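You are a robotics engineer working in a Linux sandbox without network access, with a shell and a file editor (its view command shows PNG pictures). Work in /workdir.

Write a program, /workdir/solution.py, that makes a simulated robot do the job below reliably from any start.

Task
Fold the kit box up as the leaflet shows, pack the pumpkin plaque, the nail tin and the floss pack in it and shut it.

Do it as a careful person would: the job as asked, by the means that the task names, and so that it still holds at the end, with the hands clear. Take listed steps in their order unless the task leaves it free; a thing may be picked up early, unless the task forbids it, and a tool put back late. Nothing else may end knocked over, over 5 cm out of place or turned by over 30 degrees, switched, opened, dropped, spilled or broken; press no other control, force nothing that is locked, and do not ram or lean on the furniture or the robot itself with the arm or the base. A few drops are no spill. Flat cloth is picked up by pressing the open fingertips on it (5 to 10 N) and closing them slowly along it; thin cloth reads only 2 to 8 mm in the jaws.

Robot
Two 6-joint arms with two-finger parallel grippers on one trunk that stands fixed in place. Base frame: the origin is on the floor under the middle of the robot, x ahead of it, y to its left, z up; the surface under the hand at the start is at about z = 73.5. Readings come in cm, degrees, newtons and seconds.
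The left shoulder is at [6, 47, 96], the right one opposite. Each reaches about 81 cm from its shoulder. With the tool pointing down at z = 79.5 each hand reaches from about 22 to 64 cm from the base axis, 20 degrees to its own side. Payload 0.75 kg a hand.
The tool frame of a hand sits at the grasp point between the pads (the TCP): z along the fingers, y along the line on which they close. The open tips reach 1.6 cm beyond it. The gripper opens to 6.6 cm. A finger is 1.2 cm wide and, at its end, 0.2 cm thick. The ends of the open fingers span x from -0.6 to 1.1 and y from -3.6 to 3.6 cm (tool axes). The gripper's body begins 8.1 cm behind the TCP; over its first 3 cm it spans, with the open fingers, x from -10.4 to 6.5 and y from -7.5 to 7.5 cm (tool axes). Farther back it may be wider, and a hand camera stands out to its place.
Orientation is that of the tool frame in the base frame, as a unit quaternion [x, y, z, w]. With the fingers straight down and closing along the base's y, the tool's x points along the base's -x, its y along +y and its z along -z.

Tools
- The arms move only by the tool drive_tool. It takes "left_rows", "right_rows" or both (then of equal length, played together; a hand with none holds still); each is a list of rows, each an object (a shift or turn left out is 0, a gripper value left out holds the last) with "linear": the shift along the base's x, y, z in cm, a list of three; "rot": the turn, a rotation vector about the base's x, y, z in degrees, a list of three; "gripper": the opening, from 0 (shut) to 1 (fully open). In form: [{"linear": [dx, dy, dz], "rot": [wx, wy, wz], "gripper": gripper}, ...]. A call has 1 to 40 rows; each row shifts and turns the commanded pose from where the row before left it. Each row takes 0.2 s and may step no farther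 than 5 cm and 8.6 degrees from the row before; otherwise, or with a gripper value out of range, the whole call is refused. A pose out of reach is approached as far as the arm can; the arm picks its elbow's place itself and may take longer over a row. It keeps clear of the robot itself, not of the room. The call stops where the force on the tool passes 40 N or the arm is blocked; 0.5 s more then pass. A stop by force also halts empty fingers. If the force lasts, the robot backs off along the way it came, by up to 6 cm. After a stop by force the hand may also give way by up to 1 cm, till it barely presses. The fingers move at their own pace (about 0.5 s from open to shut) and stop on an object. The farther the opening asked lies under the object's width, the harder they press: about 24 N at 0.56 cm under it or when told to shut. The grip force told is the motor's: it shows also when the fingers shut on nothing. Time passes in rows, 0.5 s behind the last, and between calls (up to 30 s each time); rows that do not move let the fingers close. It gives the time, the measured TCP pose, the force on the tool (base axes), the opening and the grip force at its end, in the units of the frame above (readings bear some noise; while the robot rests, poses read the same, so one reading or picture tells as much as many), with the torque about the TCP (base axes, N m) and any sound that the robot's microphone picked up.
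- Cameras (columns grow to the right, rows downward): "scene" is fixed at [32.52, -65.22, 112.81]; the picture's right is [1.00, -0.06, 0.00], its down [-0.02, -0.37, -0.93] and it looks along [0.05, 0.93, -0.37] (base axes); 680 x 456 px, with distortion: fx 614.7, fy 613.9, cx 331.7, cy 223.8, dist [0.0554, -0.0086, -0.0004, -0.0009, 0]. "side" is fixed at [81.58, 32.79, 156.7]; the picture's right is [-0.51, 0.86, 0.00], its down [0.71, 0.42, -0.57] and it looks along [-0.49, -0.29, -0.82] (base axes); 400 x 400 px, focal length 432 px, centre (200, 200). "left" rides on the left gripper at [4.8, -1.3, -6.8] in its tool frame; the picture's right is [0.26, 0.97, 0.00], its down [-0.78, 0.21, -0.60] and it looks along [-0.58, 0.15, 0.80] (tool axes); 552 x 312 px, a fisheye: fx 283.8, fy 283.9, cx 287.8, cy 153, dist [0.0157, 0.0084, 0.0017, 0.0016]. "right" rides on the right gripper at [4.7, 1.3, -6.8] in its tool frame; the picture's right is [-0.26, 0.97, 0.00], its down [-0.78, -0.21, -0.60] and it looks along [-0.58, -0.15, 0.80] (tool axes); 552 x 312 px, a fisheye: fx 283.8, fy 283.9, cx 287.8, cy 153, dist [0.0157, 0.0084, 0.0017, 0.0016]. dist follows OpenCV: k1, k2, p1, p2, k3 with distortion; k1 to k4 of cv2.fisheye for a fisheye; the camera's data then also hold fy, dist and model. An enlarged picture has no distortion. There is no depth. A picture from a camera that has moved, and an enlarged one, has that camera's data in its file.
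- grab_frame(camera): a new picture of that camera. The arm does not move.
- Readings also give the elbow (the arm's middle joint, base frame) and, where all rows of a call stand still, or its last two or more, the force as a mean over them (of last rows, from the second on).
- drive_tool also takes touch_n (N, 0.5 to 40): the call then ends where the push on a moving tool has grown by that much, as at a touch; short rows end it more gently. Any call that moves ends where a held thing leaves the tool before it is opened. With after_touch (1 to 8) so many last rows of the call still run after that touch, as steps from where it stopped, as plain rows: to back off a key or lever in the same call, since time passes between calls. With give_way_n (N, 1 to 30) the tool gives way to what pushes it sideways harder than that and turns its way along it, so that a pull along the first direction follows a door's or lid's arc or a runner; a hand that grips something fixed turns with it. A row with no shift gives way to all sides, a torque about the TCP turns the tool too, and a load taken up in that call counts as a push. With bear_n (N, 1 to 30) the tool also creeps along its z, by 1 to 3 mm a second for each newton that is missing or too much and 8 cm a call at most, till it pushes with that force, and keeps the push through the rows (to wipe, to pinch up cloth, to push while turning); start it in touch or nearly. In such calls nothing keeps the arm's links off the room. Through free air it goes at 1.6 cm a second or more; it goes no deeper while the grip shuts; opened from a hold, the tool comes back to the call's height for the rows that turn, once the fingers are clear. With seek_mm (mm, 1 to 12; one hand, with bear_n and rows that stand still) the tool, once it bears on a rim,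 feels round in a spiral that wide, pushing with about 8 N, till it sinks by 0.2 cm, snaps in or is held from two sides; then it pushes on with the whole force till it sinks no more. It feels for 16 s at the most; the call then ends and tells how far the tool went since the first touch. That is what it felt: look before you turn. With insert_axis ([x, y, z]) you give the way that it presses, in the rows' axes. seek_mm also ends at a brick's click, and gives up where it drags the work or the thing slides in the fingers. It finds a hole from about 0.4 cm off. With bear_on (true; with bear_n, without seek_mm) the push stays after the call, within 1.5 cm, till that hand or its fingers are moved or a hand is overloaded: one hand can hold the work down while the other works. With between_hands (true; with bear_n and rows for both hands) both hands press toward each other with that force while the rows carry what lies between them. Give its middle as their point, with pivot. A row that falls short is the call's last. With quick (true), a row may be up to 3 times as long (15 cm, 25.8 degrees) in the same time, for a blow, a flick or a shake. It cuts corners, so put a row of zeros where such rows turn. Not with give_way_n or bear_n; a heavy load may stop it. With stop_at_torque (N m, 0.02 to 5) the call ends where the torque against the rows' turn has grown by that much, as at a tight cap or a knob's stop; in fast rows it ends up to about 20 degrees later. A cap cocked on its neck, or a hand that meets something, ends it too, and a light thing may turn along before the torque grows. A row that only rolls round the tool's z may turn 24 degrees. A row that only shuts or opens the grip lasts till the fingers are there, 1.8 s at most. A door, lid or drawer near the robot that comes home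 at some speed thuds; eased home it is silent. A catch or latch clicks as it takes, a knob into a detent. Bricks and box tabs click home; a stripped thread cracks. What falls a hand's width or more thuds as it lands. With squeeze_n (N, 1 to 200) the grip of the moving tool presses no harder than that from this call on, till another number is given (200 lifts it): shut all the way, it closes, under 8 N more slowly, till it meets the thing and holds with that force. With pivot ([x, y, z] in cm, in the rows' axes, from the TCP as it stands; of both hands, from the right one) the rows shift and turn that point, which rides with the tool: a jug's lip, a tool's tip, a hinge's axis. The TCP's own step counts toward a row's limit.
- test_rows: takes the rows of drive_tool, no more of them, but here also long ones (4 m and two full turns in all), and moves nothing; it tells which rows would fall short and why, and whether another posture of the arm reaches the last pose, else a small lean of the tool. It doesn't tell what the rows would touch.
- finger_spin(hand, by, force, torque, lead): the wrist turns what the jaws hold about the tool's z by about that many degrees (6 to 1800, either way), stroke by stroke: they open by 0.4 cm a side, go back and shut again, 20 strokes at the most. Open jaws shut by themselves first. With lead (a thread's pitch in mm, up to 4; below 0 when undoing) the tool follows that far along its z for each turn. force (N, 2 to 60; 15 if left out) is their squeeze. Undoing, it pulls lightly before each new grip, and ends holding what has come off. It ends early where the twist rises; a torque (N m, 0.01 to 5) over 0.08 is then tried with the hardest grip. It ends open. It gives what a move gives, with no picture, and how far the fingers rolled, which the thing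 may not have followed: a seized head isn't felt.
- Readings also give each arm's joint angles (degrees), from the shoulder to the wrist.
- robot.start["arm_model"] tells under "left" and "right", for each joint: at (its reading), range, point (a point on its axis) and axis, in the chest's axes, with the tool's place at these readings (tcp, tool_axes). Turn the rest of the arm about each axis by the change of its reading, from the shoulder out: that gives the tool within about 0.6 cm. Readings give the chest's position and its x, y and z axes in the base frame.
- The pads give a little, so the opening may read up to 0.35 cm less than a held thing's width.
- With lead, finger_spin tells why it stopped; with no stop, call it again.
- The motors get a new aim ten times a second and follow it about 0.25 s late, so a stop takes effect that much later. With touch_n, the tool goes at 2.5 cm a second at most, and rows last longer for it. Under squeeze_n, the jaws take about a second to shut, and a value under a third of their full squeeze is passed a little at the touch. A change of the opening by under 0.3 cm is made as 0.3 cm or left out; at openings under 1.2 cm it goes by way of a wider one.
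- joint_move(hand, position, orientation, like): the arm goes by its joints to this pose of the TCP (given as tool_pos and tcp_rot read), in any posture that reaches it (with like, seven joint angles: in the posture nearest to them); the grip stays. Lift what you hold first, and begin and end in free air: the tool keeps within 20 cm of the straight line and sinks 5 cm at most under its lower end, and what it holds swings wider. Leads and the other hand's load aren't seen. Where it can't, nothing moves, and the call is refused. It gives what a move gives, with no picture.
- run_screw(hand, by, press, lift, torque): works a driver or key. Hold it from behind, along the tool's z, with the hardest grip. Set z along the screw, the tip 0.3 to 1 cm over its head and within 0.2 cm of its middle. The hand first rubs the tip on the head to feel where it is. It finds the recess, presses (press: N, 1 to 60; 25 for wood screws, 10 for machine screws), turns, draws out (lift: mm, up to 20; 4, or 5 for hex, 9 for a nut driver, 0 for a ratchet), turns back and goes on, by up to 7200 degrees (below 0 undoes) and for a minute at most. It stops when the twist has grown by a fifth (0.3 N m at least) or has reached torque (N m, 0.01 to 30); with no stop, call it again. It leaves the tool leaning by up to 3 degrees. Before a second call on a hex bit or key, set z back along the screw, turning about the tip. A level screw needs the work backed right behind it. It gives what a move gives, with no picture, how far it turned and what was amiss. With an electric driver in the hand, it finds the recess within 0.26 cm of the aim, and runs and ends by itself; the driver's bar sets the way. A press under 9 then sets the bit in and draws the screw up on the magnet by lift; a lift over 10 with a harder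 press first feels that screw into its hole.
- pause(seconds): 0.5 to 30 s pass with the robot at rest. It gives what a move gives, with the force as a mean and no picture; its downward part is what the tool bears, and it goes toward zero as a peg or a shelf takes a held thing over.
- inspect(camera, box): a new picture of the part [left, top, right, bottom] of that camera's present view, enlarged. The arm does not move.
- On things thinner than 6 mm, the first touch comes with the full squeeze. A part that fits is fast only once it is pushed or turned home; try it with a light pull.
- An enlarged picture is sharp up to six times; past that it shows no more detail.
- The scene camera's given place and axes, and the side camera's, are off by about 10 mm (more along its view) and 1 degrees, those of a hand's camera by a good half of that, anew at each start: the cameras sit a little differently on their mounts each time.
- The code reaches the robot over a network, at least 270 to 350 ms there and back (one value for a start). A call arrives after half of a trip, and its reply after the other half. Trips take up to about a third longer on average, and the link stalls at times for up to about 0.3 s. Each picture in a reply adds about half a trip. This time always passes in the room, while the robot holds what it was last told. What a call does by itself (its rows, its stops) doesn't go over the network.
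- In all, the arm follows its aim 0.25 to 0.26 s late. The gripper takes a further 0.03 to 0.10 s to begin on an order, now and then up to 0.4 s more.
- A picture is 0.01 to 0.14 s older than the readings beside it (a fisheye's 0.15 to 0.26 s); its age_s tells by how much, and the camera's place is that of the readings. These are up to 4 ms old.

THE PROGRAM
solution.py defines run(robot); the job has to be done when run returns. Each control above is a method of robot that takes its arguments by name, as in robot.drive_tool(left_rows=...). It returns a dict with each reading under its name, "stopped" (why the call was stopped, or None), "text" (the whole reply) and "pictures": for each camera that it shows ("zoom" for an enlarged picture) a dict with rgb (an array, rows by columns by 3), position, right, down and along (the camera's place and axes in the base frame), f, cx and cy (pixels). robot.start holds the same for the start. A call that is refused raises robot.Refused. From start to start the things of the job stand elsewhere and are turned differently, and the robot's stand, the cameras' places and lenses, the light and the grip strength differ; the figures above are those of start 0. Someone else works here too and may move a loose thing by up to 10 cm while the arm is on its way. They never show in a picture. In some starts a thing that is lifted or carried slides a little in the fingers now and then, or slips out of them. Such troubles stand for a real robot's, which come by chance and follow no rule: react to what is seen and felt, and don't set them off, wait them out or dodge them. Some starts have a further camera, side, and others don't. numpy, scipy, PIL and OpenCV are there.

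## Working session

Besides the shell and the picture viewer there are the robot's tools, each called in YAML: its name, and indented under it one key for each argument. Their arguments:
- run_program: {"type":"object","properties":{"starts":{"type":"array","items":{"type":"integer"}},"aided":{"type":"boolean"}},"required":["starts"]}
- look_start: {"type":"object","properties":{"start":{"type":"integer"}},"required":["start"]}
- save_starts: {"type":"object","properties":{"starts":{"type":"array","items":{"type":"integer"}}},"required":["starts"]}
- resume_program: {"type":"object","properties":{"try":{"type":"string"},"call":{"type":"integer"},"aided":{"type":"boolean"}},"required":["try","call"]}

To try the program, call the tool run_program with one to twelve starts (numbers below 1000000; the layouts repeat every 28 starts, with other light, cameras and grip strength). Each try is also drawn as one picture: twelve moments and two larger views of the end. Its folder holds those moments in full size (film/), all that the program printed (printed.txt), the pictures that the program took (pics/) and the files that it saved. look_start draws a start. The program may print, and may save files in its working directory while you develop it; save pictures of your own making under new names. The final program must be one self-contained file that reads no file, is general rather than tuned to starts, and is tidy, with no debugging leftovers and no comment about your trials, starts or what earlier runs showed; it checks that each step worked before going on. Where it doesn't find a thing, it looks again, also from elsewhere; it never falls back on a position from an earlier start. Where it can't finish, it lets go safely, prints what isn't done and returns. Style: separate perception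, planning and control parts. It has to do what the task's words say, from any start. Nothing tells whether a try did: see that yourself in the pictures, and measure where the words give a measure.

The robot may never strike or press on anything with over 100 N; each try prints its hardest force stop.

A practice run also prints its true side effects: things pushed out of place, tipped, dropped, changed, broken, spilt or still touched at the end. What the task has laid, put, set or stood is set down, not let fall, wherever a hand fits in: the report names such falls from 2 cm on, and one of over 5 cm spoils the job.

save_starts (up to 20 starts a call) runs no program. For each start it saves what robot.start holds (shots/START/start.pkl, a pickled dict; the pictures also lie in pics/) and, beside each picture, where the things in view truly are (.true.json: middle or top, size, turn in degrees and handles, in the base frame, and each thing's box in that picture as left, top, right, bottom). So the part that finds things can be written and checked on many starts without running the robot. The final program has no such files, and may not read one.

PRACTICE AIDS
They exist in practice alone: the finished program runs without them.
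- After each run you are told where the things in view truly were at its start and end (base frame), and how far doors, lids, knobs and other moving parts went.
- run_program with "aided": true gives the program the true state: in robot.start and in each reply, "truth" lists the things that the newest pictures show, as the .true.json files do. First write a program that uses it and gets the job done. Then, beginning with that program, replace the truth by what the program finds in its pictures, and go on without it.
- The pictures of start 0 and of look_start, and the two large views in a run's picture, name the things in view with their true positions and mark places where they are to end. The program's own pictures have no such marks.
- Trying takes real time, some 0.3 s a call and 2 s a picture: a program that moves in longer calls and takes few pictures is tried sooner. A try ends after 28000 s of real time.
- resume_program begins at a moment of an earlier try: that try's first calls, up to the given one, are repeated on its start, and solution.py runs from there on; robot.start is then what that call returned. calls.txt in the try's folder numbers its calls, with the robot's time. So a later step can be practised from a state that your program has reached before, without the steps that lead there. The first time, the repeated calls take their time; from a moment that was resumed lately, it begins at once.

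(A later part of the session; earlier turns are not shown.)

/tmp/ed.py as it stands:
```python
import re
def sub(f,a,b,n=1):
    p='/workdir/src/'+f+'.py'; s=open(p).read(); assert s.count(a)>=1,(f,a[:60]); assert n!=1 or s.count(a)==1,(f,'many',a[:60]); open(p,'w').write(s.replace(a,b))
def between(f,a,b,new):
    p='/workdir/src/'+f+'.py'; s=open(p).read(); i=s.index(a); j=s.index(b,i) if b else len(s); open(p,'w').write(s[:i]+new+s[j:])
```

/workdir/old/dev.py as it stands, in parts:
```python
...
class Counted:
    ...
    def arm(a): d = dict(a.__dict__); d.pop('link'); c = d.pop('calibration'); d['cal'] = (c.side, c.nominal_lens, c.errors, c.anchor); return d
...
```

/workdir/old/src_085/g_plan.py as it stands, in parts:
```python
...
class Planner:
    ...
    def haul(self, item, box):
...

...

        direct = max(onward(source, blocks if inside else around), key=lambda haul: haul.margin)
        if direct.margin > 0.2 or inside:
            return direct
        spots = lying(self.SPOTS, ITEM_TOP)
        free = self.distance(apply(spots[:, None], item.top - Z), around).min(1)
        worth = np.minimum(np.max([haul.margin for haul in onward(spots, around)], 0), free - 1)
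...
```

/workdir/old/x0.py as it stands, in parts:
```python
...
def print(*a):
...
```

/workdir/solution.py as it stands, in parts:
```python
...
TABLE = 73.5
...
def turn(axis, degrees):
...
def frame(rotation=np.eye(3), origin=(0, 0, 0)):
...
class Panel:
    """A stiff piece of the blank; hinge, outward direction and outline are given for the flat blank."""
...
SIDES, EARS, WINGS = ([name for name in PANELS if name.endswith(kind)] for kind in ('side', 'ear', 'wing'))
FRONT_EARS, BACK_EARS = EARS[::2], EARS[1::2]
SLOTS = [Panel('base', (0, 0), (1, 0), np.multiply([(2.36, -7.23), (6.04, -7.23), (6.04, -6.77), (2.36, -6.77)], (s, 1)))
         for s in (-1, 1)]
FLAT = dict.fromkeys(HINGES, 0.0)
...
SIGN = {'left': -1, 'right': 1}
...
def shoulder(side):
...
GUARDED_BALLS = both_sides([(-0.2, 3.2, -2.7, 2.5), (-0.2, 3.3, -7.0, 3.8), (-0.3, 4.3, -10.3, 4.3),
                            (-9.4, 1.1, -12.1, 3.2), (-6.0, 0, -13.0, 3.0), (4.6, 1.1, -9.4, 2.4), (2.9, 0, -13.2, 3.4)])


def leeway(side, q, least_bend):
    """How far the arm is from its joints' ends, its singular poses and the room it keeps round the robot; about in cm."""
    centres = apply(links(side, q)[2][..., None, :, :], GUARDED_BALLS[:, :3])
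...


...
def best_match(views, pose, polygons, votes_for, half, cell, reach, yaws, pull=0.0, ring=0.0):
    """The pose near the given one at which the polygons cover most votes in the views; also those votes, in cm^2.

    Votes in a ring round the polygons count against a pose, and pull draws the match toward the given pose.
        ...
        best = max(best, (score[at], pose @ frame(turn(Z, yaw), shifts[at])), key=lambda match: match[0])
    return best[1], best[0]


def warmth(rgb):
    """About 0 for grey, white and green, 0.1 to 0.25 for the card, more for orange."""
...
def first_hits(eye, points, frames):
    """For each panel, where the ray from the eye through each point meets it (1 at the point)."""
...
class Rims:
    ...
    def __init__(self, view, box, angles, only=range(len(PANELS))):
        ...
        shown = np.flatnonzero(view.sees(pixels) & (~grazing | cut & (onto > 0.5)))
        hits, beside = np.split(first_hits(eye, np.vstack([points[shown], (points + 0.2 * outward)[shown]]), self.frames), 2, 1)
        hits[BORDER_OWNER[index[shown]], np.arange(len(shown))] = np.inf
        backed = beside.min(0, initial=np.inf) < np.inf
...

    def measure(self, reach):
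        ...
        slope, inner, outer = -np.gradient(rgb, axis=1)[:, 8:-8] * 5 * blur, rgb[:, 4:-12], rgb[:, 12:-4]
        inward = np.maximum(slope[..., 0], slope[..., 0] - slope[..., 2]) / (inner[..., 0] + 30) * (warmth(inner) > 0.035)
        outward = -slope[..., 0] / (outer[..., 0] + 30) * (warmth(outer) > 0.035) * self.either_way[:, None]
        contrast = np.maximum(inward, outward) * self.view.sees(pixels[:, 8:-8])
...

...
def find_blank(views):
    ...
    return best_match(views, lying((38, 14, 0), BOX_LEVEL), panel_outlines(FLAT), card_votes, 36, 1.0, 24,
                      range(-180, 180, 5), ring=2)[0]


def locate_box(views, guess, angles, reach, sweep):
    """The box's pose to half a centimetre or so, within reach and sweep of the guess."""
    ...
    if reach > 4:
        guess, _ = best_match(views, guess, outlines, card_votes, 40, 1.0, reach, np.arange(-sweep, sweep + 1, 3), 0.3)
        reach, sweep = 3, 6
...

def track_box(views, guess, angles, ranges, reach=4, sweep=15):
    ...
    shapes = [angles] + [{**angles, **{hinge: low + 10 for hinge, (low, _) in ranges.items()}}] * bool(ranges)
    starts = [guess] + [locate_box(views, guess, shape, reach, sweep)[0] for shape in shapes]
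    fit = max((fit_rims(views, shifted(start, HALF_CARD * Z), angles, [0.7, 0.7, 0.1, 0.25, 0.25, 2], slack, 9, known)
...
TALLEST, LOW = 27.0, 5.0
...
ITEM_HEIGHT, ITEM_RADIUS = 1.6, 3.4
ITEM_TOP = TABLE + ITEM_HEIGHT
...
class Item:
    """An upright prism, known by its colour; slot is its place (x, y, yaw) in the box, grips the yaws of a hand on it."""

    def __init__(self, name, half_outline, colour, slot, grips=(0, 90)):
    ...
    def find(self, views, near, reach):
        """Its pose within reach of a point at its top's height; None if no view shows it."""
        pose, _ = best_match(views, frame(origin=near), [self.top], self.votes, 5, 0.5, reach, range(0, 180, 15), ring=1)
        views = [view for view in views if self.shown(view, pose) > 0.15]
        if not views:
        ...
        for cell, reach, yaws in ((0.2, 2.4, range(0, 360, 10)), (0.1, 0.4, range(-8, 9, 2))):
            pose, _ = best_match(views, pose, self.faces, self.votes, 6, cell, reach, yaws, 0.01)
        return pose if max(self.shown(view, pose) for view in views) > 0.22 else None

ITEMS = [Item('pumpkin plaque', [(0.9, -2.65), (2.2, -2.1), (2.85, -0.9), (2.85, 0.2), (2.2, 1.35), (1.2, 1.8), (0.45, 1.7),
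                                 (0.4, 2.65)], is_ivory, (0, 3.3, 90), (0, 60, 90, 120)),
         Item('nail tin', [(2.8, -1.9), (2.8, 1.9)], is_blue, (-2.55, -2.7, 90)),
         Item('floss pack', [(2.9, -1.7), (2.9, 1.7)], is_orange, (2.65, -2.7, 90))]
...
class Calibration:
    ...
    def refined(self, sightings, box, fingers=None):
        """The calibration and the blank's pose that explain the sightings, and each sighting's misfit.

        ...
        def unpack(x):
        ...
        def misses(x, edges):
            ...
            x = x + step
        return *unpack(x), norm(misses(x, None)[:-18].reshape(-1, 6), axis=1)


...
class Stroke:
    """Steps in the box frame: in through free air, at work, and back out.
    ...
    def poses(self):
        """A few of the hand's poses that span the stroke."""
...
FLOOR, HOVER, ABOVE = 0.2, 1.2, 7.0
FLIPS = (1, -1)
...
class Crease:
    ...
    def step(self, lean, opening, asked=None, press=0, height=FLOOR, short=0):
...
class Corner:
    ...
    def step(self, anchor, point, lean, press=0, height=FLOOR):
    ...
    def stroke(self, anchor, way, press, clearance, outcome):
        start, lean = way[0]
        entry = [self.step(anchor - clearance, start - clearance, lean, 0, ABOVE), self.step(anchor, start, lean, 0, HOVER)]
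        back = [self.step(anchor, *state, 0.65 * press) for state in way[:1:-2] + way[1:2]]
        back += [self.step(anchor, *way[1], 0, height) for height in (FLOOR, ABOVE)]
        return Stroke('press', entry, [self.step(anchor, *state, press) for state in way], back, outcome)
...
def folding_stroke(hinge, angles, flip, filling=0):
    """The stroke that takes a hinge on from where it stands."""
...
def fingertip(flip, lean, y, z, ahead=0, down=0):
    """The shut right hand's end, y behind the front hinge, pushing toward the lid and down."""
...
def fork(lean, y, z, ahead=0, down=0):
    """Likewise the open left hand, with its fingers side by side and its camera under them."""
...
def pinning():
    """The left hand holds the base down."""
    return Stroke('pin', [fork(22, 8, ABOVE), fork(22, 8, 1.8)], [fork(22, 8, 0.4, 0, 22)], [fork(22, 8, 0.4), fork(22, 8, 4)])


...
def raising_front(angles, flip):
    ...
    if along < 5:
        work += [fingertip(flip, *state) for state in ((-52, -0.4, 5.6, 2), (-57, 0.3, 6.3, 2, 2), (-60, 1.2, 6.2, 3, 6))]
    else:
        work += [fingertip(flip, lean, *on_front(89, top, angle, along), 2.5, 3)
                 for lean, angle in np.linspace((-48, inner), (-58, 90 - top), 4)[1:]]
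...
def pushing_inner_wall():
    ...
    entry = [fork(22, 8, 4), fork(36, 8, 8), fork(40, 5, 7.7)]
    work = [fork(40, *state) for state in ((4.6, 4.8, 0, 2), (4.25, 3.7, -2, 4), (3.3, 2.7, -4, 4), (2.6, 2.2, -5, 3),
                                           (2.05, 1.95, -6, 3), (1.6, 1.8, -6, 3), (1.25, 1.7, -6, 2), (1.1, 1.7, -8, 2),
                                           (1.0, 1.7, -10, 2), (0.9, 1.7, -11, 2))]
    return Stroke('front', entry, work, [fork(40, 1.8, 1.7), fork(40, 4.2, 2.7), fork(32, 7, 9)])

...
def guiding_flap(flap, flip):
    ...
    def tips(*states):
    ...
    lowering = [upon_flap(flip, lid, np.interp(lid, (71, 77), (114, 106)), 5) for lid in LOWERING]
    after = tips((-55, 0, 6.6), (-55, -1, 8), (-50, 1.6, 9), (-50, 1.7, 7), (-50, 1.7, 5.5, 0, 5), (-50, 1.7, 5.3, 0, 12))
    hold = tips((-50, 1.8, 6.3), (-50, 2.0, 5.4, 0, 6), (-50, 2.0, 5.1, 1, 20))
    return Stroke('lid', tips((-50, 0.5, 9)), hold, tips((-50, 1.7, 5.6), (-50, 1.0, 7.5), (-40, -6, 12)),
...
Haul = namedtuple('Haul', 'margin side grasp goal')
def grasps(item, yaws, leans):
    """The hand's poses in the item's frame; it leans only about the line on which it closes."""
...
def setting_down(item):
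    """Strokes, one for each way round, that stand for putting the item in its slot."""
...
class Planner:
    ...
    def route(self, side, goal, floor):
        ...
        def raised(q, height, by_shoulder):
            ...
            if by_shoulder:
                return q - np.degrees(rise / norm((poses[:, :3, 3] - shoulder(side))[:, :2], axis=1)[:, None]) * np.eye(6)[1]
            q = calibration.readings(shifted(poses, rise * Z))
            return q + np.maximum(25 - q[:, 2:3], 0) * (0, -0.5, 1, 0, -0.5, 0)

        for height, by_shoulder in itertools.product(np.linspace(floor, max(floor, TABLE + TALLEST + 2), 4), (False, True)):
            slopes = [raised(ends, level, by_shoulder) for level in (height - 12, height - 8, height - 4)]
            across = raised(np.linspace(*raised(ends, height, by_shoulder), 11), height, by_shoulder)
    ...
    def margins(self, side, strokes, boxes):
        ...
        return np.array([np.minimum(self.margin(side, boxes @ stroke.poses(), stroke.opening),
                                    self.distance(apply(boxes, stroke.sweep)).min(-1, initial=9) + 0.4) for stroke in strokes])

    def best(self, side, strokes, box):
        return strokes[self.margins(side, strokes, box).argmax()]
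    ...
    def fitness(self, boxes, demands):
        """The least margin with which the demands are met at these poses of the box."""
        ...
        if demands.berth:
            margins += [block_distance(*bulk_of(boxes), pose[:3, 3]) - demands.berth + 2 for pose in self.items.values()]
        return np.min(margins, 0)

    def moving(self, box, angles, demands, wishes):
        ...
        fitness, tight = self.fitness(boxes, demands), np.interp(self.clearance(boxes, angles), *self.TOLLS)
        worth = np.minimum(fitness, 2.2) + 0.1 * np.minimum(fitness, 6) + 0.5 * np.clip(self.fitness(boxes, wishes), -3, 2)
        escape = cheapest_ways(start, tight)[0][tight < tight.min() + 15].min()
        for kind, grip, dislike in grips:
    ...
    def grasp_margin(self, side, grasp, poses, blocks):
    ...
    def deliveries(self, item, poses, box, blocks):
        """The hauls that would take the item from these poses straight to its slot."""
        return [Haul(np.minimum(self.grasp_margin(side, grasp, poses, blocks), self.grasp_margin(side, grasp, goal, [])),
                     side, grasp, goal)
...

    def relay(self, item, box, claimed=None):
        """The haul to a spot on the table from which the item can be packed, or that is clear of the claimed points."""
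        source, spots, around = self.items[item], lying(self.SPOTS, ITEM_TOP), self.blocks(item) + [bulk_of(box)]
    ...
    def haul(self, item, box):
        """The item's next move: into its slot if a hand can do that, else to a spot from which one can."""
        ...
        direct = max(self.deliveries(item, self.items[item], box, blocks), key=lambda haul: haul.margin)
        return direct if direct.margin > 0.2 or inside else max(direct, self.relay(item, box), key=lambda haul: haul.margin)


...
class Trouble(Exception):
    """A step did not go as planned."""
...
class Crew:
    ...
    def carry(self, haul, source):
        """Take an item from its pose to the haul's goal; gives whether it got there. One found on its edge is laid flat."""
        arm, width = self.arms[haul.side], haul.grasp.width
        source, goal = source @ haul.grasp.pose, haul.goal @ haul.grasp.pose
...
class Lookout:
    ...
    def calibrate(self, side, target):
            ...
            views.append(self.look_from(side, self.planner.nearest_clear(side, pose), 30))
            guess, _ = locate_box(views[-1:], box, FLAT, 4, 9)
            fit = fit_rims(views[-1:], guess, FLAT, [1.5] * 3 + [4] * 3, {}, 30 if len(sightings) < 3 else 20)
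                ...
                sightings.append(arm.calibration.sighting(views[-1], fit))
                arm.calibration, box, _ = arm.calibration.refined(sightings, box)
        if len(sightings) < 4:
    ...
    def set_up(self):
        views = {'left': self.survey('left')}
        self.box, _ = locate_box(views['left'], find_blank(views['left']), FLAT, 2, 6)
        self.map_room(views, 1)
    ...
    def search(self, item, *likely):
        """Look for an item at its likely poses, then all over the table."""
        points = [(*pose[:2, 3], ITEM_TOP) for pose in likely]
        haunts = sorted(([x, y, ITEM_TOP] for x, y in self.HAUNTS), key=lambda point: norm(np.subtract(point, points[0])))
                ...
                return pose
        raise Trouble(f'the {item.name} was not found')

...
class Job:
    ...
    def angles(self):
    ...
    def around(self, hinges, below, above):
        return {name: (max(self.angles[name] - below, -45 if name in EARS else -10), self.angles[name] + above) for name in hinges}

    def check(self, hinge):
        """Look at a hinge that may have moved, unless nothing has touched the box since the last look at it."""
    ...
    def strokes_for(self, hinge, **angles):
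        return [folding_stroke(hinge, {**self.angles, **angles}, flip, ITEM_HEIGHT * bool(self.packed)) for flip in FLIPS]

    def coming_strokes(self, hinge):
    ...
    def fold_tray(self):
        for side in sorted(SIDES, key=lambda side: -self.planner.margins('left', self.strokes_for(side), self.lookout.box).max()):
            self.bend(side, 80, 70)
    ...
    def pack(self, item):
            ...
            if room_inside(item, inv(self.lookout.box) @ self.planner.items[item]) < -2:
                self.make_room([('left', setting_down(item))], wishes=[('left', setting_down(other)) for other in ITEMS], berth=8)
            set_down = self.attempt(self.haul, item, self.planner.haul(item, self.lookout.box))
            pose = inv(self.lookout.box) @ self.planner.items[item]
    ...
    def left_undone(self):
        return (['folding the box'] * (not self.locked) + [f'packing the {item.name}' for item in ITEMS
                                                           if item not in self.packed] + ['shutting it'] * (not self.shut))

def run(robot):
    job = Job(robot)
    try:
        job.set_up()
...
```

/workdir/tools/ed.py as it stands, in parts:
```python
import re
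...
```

```bash
cd /workdir && cp -r src old/src_094pre && cat > /tmp/ed3.py <<'EOF'
from ed import *
sub('b_model', '''SLOTS = [Panel('base', (0, 0), (1, 0), np.multiply([(2.36, -7.23), (6.04, -7.23), (6.04, -6.77), (2.36, -6.77)], (s, 1)))
''', '''SLOTS = [Panel('base', (0, 0), (1, 0), [(2.36 * s, -7.23), (6.04 * s, -7.23), (6.04 * s, -6.77), (2.36 * s, -6.77)])
''')
sub('b_robot', '''                            (-9.4, 1.1, -12.1, 3.2), (-6.0, 0, -13.0, 3.0), (4.6, 1.1, -9.4, 2.4), (2.9, 0, -13.2, 3.4)])
''', '''                            (-9.4, 1.1, -12.1, 3.2), (-6.0, 0, -13.0, 3.0), (4.6, 1.1, -9.4, 2.4),
                            (2.9, 0, -13.2, 3.4)])
''')
sub('b_robot', '''"""How far the arm is from its joints' ends, its singular poses and the room it keeps round the robot; about in cm."""''',
 '''"""About how many cm the arm is from its joints' ends, its singular poses and the room kept round the robot."""''')
sub('d_fit', '''        hits, beside = np.split(first_hits(eye, np.vstack([points[shown], (points + 0.2 * outward)[shown]]), self.frames), 2, 1)
''', '''        targets = np.vstack([points[shown], (points + 0.2 * outward)[shown]])
        hits, beside = np.split(first_hits(eye, targets, self.frames), 2, 1)
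''')
sub('d_fit', '''        inward = np.maximum(slope[..., 0], slope[..., 0] - slope[..., 2]) / (inner[..., 0] + 30) * (warmth(inner) > 0.035)
''', '''        redder = np.maximum(slope[..., 0], slope[..., 0] - slope[..., 2])
        inward = redder / (inner[..., 0] + 30) * (warmth(inner) > 0.035)
''')
sub('d_items', '''    """An upright prism, known by its colour; slot is its place (x, y, yaw) in the box, grips the yaws of a hand on it."""
''', '''    """An upright prism, known by its colour. slot is its place (x, y, yaw) in the box, grips a hand's yaws on it."""
''')
sub('d_items', '''        pose, _ = best_match(views, frame(origin=near), [self.top], self.votes, 5, 0.5, reach, range(0, 180, 15), ring=1)
''', '''        pose = best_match(views, frame(origin=near), [self.top], self.votes, 5, 0.5, reach, range(0, 180, 15), ring=1)
''')
sub('d_items', 'pose, _ = best_match(views, pose,', 'pose = best_match(views, pose,')
sub('c_view', '''    """The pose near the given one at which the polygons cover most votes in the views; also those votes, in cm^2.
''', '''    """The pose near the given one at which the polygons cover most votes in the views.
''')
sub('c_view', '    return best[1], best[0]\n', '    return best[1]\n')
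sub('d_fit', 'range(-180, 180, 5), ring=2)[0]', 'range(-180, 180, 5), ring=2)')
sub('d_fit', 'guess, _ = best_match(', 'guess = best_match(')
sub('d_fit', 'locate_box(views, guess, shape, reach, sweep)[0]', 'locate_box(views, guess, shape, reach, sweep)')
sub('j_look', 'guess, _ = locate_box(', 'guess = locate_box(')
sub('j_look', 'self.box, _ = locate_box(', 'self.box = locate_box(')
sub('j_look', 'arm.calibration, box, _ = arm.calibration.refined(', 'arm.calibration, box = arm.calibration.refined(', 2)
sub('e_calib', '''        return *unpack(x), norm(misses(x, None)[:-18].reshape(-1, 6), axis=1)
''', '''        return unpack(x)
''')
sub('e_calib', ''' that explain the sightings, and each sighting's misfit.''', ''' that explain the sightings.''')
sub('d_items', '''ITEMS = [Item('pumpkin plaque', [(0.9, -2.65), (2.2, -2.1), (2.85, -0.9), (2.85, 0.2), (2.2, 1.35), (1.2, 1.8), (0.45, 1.7),
                                 (0.4, 2.65)], is_ivory, (0, 3.3, 90), (0, 60, 90, 120)),
''', '''PUMPKIN = [(0.9, -2.65), (2.2, -2.1), (2.85, -0.9), (2.85, 0.2), (2.2, 1.35), (1.2, 1.8), (0.45, 1.7), (0.4, 2.65)]
ITEMS = [Item('pumpkin plaque', PUMPKIN, is_ivory, (0, 3.3, 90), (0, 60, 90, 120)),
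''')
sub('f_strokes', '''        entry = [self.step(anchor - clearance, start - clearance, lean, 0, ABOVE), self.step(anchor, start, lean, 0, HOVER)]
''', '''        entry = [self.step(anchor - clearance, start - clearance, lean, 0, ABOVE),
                 self.step(anchor, start, lean, 0, HOVER)]
''')
sub('f_strokes2', '''    return Stroke('pin', [fork(22, 8, ABOVE), fork(22, 8, 1.8)], [fork(22, 8, 0.4, 0, 22)], [fork(22, 8, 0.4), fork(22, 8, 4)])
''', '''    entry, back = ([fork(22, 8, z) for z in heights] for heights in ((ABOVE, 1.8), (0.4, 4)))
    return Stroke('pin', entry, [fork(22, 8, 0.4, 0, 22)], back)
''')
sub('f_strokes2', '''        work += [fingertip(flip, *state) for state in ((-52, -0.4, 5.6, 2), (-57, 0.3, 6.3, 2, 2), (-60, 1.2, 6.2, 3, 6))]
''', '''        work += [fingertip(flip, *state)
                 for state in ((-52, -0.4, 5.6, 2), (-57, 0.3, 6.3, 2, 2), (-60, 1.2, 6.2, 3, 6))]
''')
between('f_strokes2', '''    work = [fork(40, *state) for state in ((4.6''', '''    return Stroke('front', entry, work, [fork(40, 1.8''', '''    work = [fork(40, *state) for state in (
        (4.6, 4.8, 0, 2), (4.25, 3.7, -2, 4), (3.3, 2.7, -4, 4), (2.6, 2.2, -5, 3), (2.05, 1.95, -6, 3),
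        (1.6, 1.8, -6, 3), (1.25, 1.7, -6, 2), (1.1, 1.7, -8, 2), (1.0, 1.7, -10, 2), (0.9, 1.7, -11, 2))]
''')
sub('f_strokes2', '''    after = tips((-55, 0, 6.6), (-55, -1, 8), (-50, 1.6, 9), (-50, 1.7, 7), (-50, 1.7, 5.5, 0, 5), (-50, 1.7, 5.3, 0, 12))
''', '''    after = tips((-55, 0, 6.6), (-55, -1, 8), (-50, 1.6, 9))
    after += tips((-50, 1.7, 7), (-50, 1.7, 5.5, 0, 5), (-50, 1.7, 5.3, 0, 12))
''')
sub('g_plan', '''                return q - np.degrees(rise / norm((poses[:, :3, 3] - shoulder(side))[:, :2], axis=1)[:, None]) * np.eye(6)[1]
''', '''                lever = norm((poses[:, :3, 3] - shoulder(side))[:, :2], axis=1, keepdims=True)
                return q - np.degrees(rise / lever) * np.eye(6)[1]
''')
sub('g_plan', '''        for height, by_shoulder in itertools.product(np.linspace(floor, max(floor, TABLE + TALLEST + 2), 4), (False, True)):
''', '''        heights = np.linspace(floor, max(floor, TABLE + TALLEST + 2), 4)
        for height, by_shoulder in itertools.product(heights, (False, True)):
''')
sub('g_plan', '''.min(-1, initial=9) + 0.4) for stroke in strokes])
''', '''.min(-1, initial=9) + 0.4)
                         for stroke in strokes])
''')
sub('g_plan', '''- demands.berth + 2 for pose in self.items.values()]
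''', '''- demands.berth + 2
                        for pose in self.items.values()]
''')
sub('g_plan', '''        worth = np.minimum(fitness, 2.2) + 0.1 * np.minimum(fitness, 6) + 0.5 * np.clip(self.fitness(boxes, wishes), -3, 2)
''', '''        wished = np.clip(self.fitness(boxes, wishes), -3, 2)
        worth = np.minimum(fitness, 2.2) + 0.1 * np.minimum(fitness, 6) + 0.5 * wished
''')
between('g_plan', '''        return [Haul(np.minimum(self.grasp_margin(side, grasp, poses, blocks)''', '''
    def relay''', '''        hauls = []
        for side, grasp in itertools.product(SIGN, grasps(item, (0, 180), [0])):
            taking = self.grasp_margin(side, grasp, poses, blocks)
            hauls += [Haul(np.minimum(taking, self.grasp_margin(side, grasp, goal, [])), side, grasp, goal)
                      for goal in box @ item.slot @ frame(turn(Z, [0, 180]))]
        return hauls
''')
sub('g_plan', '''        return direct if direct.margin > 0.2 or inside else max(direct, self.relay(item, box), key=lambda haul: haul.margin)
''', '''        if direct.margin > 0.2 or inside:
            return direct
        return max(direct, self.relay(item, box), key=lambda haul: haul.margin)
''')
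sub('i_crew', '''        """Take an item from its pose to the haul's goal; gives whether it got there. One found on its edge is laid flat."""
''', '''        """Take an item from its pose to the haul's goal; gives whether it got there. One on its edge is laid flat."""
''')
between('j_look', '''        points = [(*pose[:2, 3], ITEM_TOP) for pose in likely]''', '''        raise Trouble(f'the {item.name} was not found')''', '''        places, views = [pose[:2, 3] for pose in likely], []
        haunts = sorted(self.HAUNTS, key=lambda place: norm(place - places[0]))
        for place in places * 2 + haunts * 2:
            pose, view = self.spot(item, np.r_[place, ITEM_TOP], views)
            views.append(view)
            if pose is not None and norm(pose[:2, 3] - place) >= 6:
                pose, _ = self.spot(item, pose[:3, 3])
            if pose is not None:
                return pose
''')
sub('k_job', '''        return {name: (max(self.angles[name] - below, -45 if name in EARS else -10), self.angles[name] + above) for name in hinges}
''', '''        return {name: (max(self.angles[name] - below, -45 if name in EARS else -10), self.angles[name] + above)
                for name in hinges}
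''')
sub('k_job', '''        return [folding_stroke(hinge, {**self.angles, **angles}, flip, ITEM_HEIGHT * bool(self.packed)) for flip in FLIPS]
''', '''        filling = ITEM_HEIGHT if self.packed else 0
        return [folding_stroke(hinge, {**self.angles, **angles}, flip, filling) for flip in FLIPS]

    def ease_of(self, hinge):
        return self.planner.margins('left', self.strokes_for(hinge), self.lookout.box).max()
''')
sub('k_job', '''sorted(SIDES, key=lambda side: -self.planner.margins('left', self.strokes_for(side), self.lookout.box).max())''', '''sorted(SIDES, key=self.ease_of, reverse=True)''')
sub('k_job', '''                self.make_room([('left', setting_down(item))], wishes=[('left', setting_down(other)) for other in ITEMS], berth=8)
''', '''                wishes = [('left', setting_down(other)) for other in ITEMS]
                self.make_room([('left', setting_down(item))], wishes, berth=8)
''')
between('k_job', '''        return (['folding the box']''', '''

def run(robot)''', '''        packing = [f'packing the {item.name}' for item in ITEMS if item not in self.packed]
        return ['folding the box'] * (not self.locked) + packing + ['shutting the box'] * (not self.shut)
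''')
EOF
PYTHONPATH=tools python3 /tmp/ed3.py; awk 'length>120{print FILENAME":"FNR":"$0}' src/*.py; grep -n "best_match\|locate_box\|refined(" src/*.py tools/*.py | cut -c1-160; python3 tools/mk.py final; python3 - <<'EOF'
import ast,re
s=open('/workdir/solution.py').read(); t=ast.parse(s)
names=[n.name for n in ast.walk(t) if isinstance(n,(ast.FunctionDef,ast.ClassDef))]+[x.id for n in t.body if isinstance(n,ast.Assign) for tg in n.targets for x in ast.walk(tg) if isinstance(x,ast.Name)]+[n.attr for n in ast.walk(t) if isinstance(n,ast.Attribute) and isinstance(n.ctx,ast.Store)]
print([n for n in set(names) if len(re.findall(r'\b'+n+r'\b',s))<2])
EOF
```

```text
src/c_view.py:97:def best_match(views, pose, polygons, votes_for, half, cell, reach, yaws, pull=0.0, ring=0.0):
src/d_fit.py:131:    return best_match(views, lying((38, 14, 0), BOX_LEVEL), panel_outlines(FLAT), card_votes, 36, 1.0, 24,
src/d_fit.py:135:def locate_box(views, guess, angles, reach, sweep):
src/d_fit.py:139:        guess = best_match(views, guess, outlines, card_votes, 40, 1.0, reach, np.arange(-sweep, sweep + 1, 3), 0.3)
src/d_fit.py:141:    return best_match(views, guess, outlines, card_votes, 40, 0.5, reach, np.arange(-sweep, sweep + 1, 1.5), 0.5)
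src/d_fit.py:149:    starts = [guess] + [locate_box(views, guess, shape, reach, sweep) for shape in shapes]
src/d_items.py:47:        pose = best_match(views, frame(origin=near), [self.top], self.votes, 5, 0.5, reach, range(0, 180, 15), ring=1)
src/d_items.py:52:            pose = best_match(views, pose, self.faces, self.votes, 6, cell, reach, yaws, 0.01)
src/e_calib.py:61:    def refined(self, sightings, box, fingers=None):
src/j_look.py:39:            guess = locate_box(views[-1:], box, FLAT, 4, 9)
src/j_look.py:43:                arm.calibration, box = arm.calibration.refined(sightings, box)
src/j_look.py:48:        arm.calibration, box = arm.calibration.refined(sightings, box, fingers)
src/j_look.py:60:        self.box = locate_box(views['left'], find_blank(views['left']), FLAT, 2, 6)
['__call__', 'run']
```

```bash
cd /workdir && OMP_NUM_THREADS=1 tools/py tools/dry.py 13 37 2>&1 | sed -E 's/.*(FRONT)/\1/' | cut -c1-420; tools/py /tmp/v.py | grep 093
```

```text
FRONT 3.3 2.2 [37,21,0]l4.6 [42,13,32]l3.0 [48,7,32]l3.0 R1.8>[36  2] [46,15,24]l5.8 L2.5>[45 26] R2.5>[30 -4] L2.5>[45 19] R2.2>[34 -2] L2.5>[50 22] [46,23,24]l6.7 LID 4.4 3.5 LID 5.2 3.5 [42,13,0] 48
FRONT 0.3 1.5 [35,11,6]l3.0 [35,-1,-10]l3.0 [41,5,30]l3.0 [35,-1,-10]l3.0 [42,5,30]l2.9 [35,3,-2]l1.6 L1.9>[52 14] L2.5>[33  6] L2.2>[32 -1] L0.9>[37  1] [33,3,14]l1.5 LID 1.4 1.8 LID 1.0 1.8 [33,3,-2] 96
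093_start30 1006 25.517609431734325 2.7069234350996565 107.21965551900257 730.7566467915161 763.2592384612926 731.31370294165
093_start37 907 12.935932985134073 3.5784970582564988 15.064817945864093 642.3274599948305 655.8820172923744 631.4145545798249
```

```bash
cd /workdir && python3 tools/mk.py final && cp -r src old/src_094 && wc solution.py && tail -15 solution.py
```

```text
  2242  13753 113246 solution.py
    def left_undone(self):
        packing = [f'packing the {item.name}' for item in ITEMS if item not in self.packed]
        return ['folding the box'] * (not self.locked) + packing + ['shutting the box'] * (not self.shut)


def run(robot):
    job = Job(robot)
    try:
        job.set_up()
        job.work()
    except Trouble as trouble:
        job.crew.withdraw()
        print(f'Stopped: {trouble}. Not done: {", ".join(job.left_undone())}.')
    for side in SIGN:
        job.attempt(job.crew.park, side)
```

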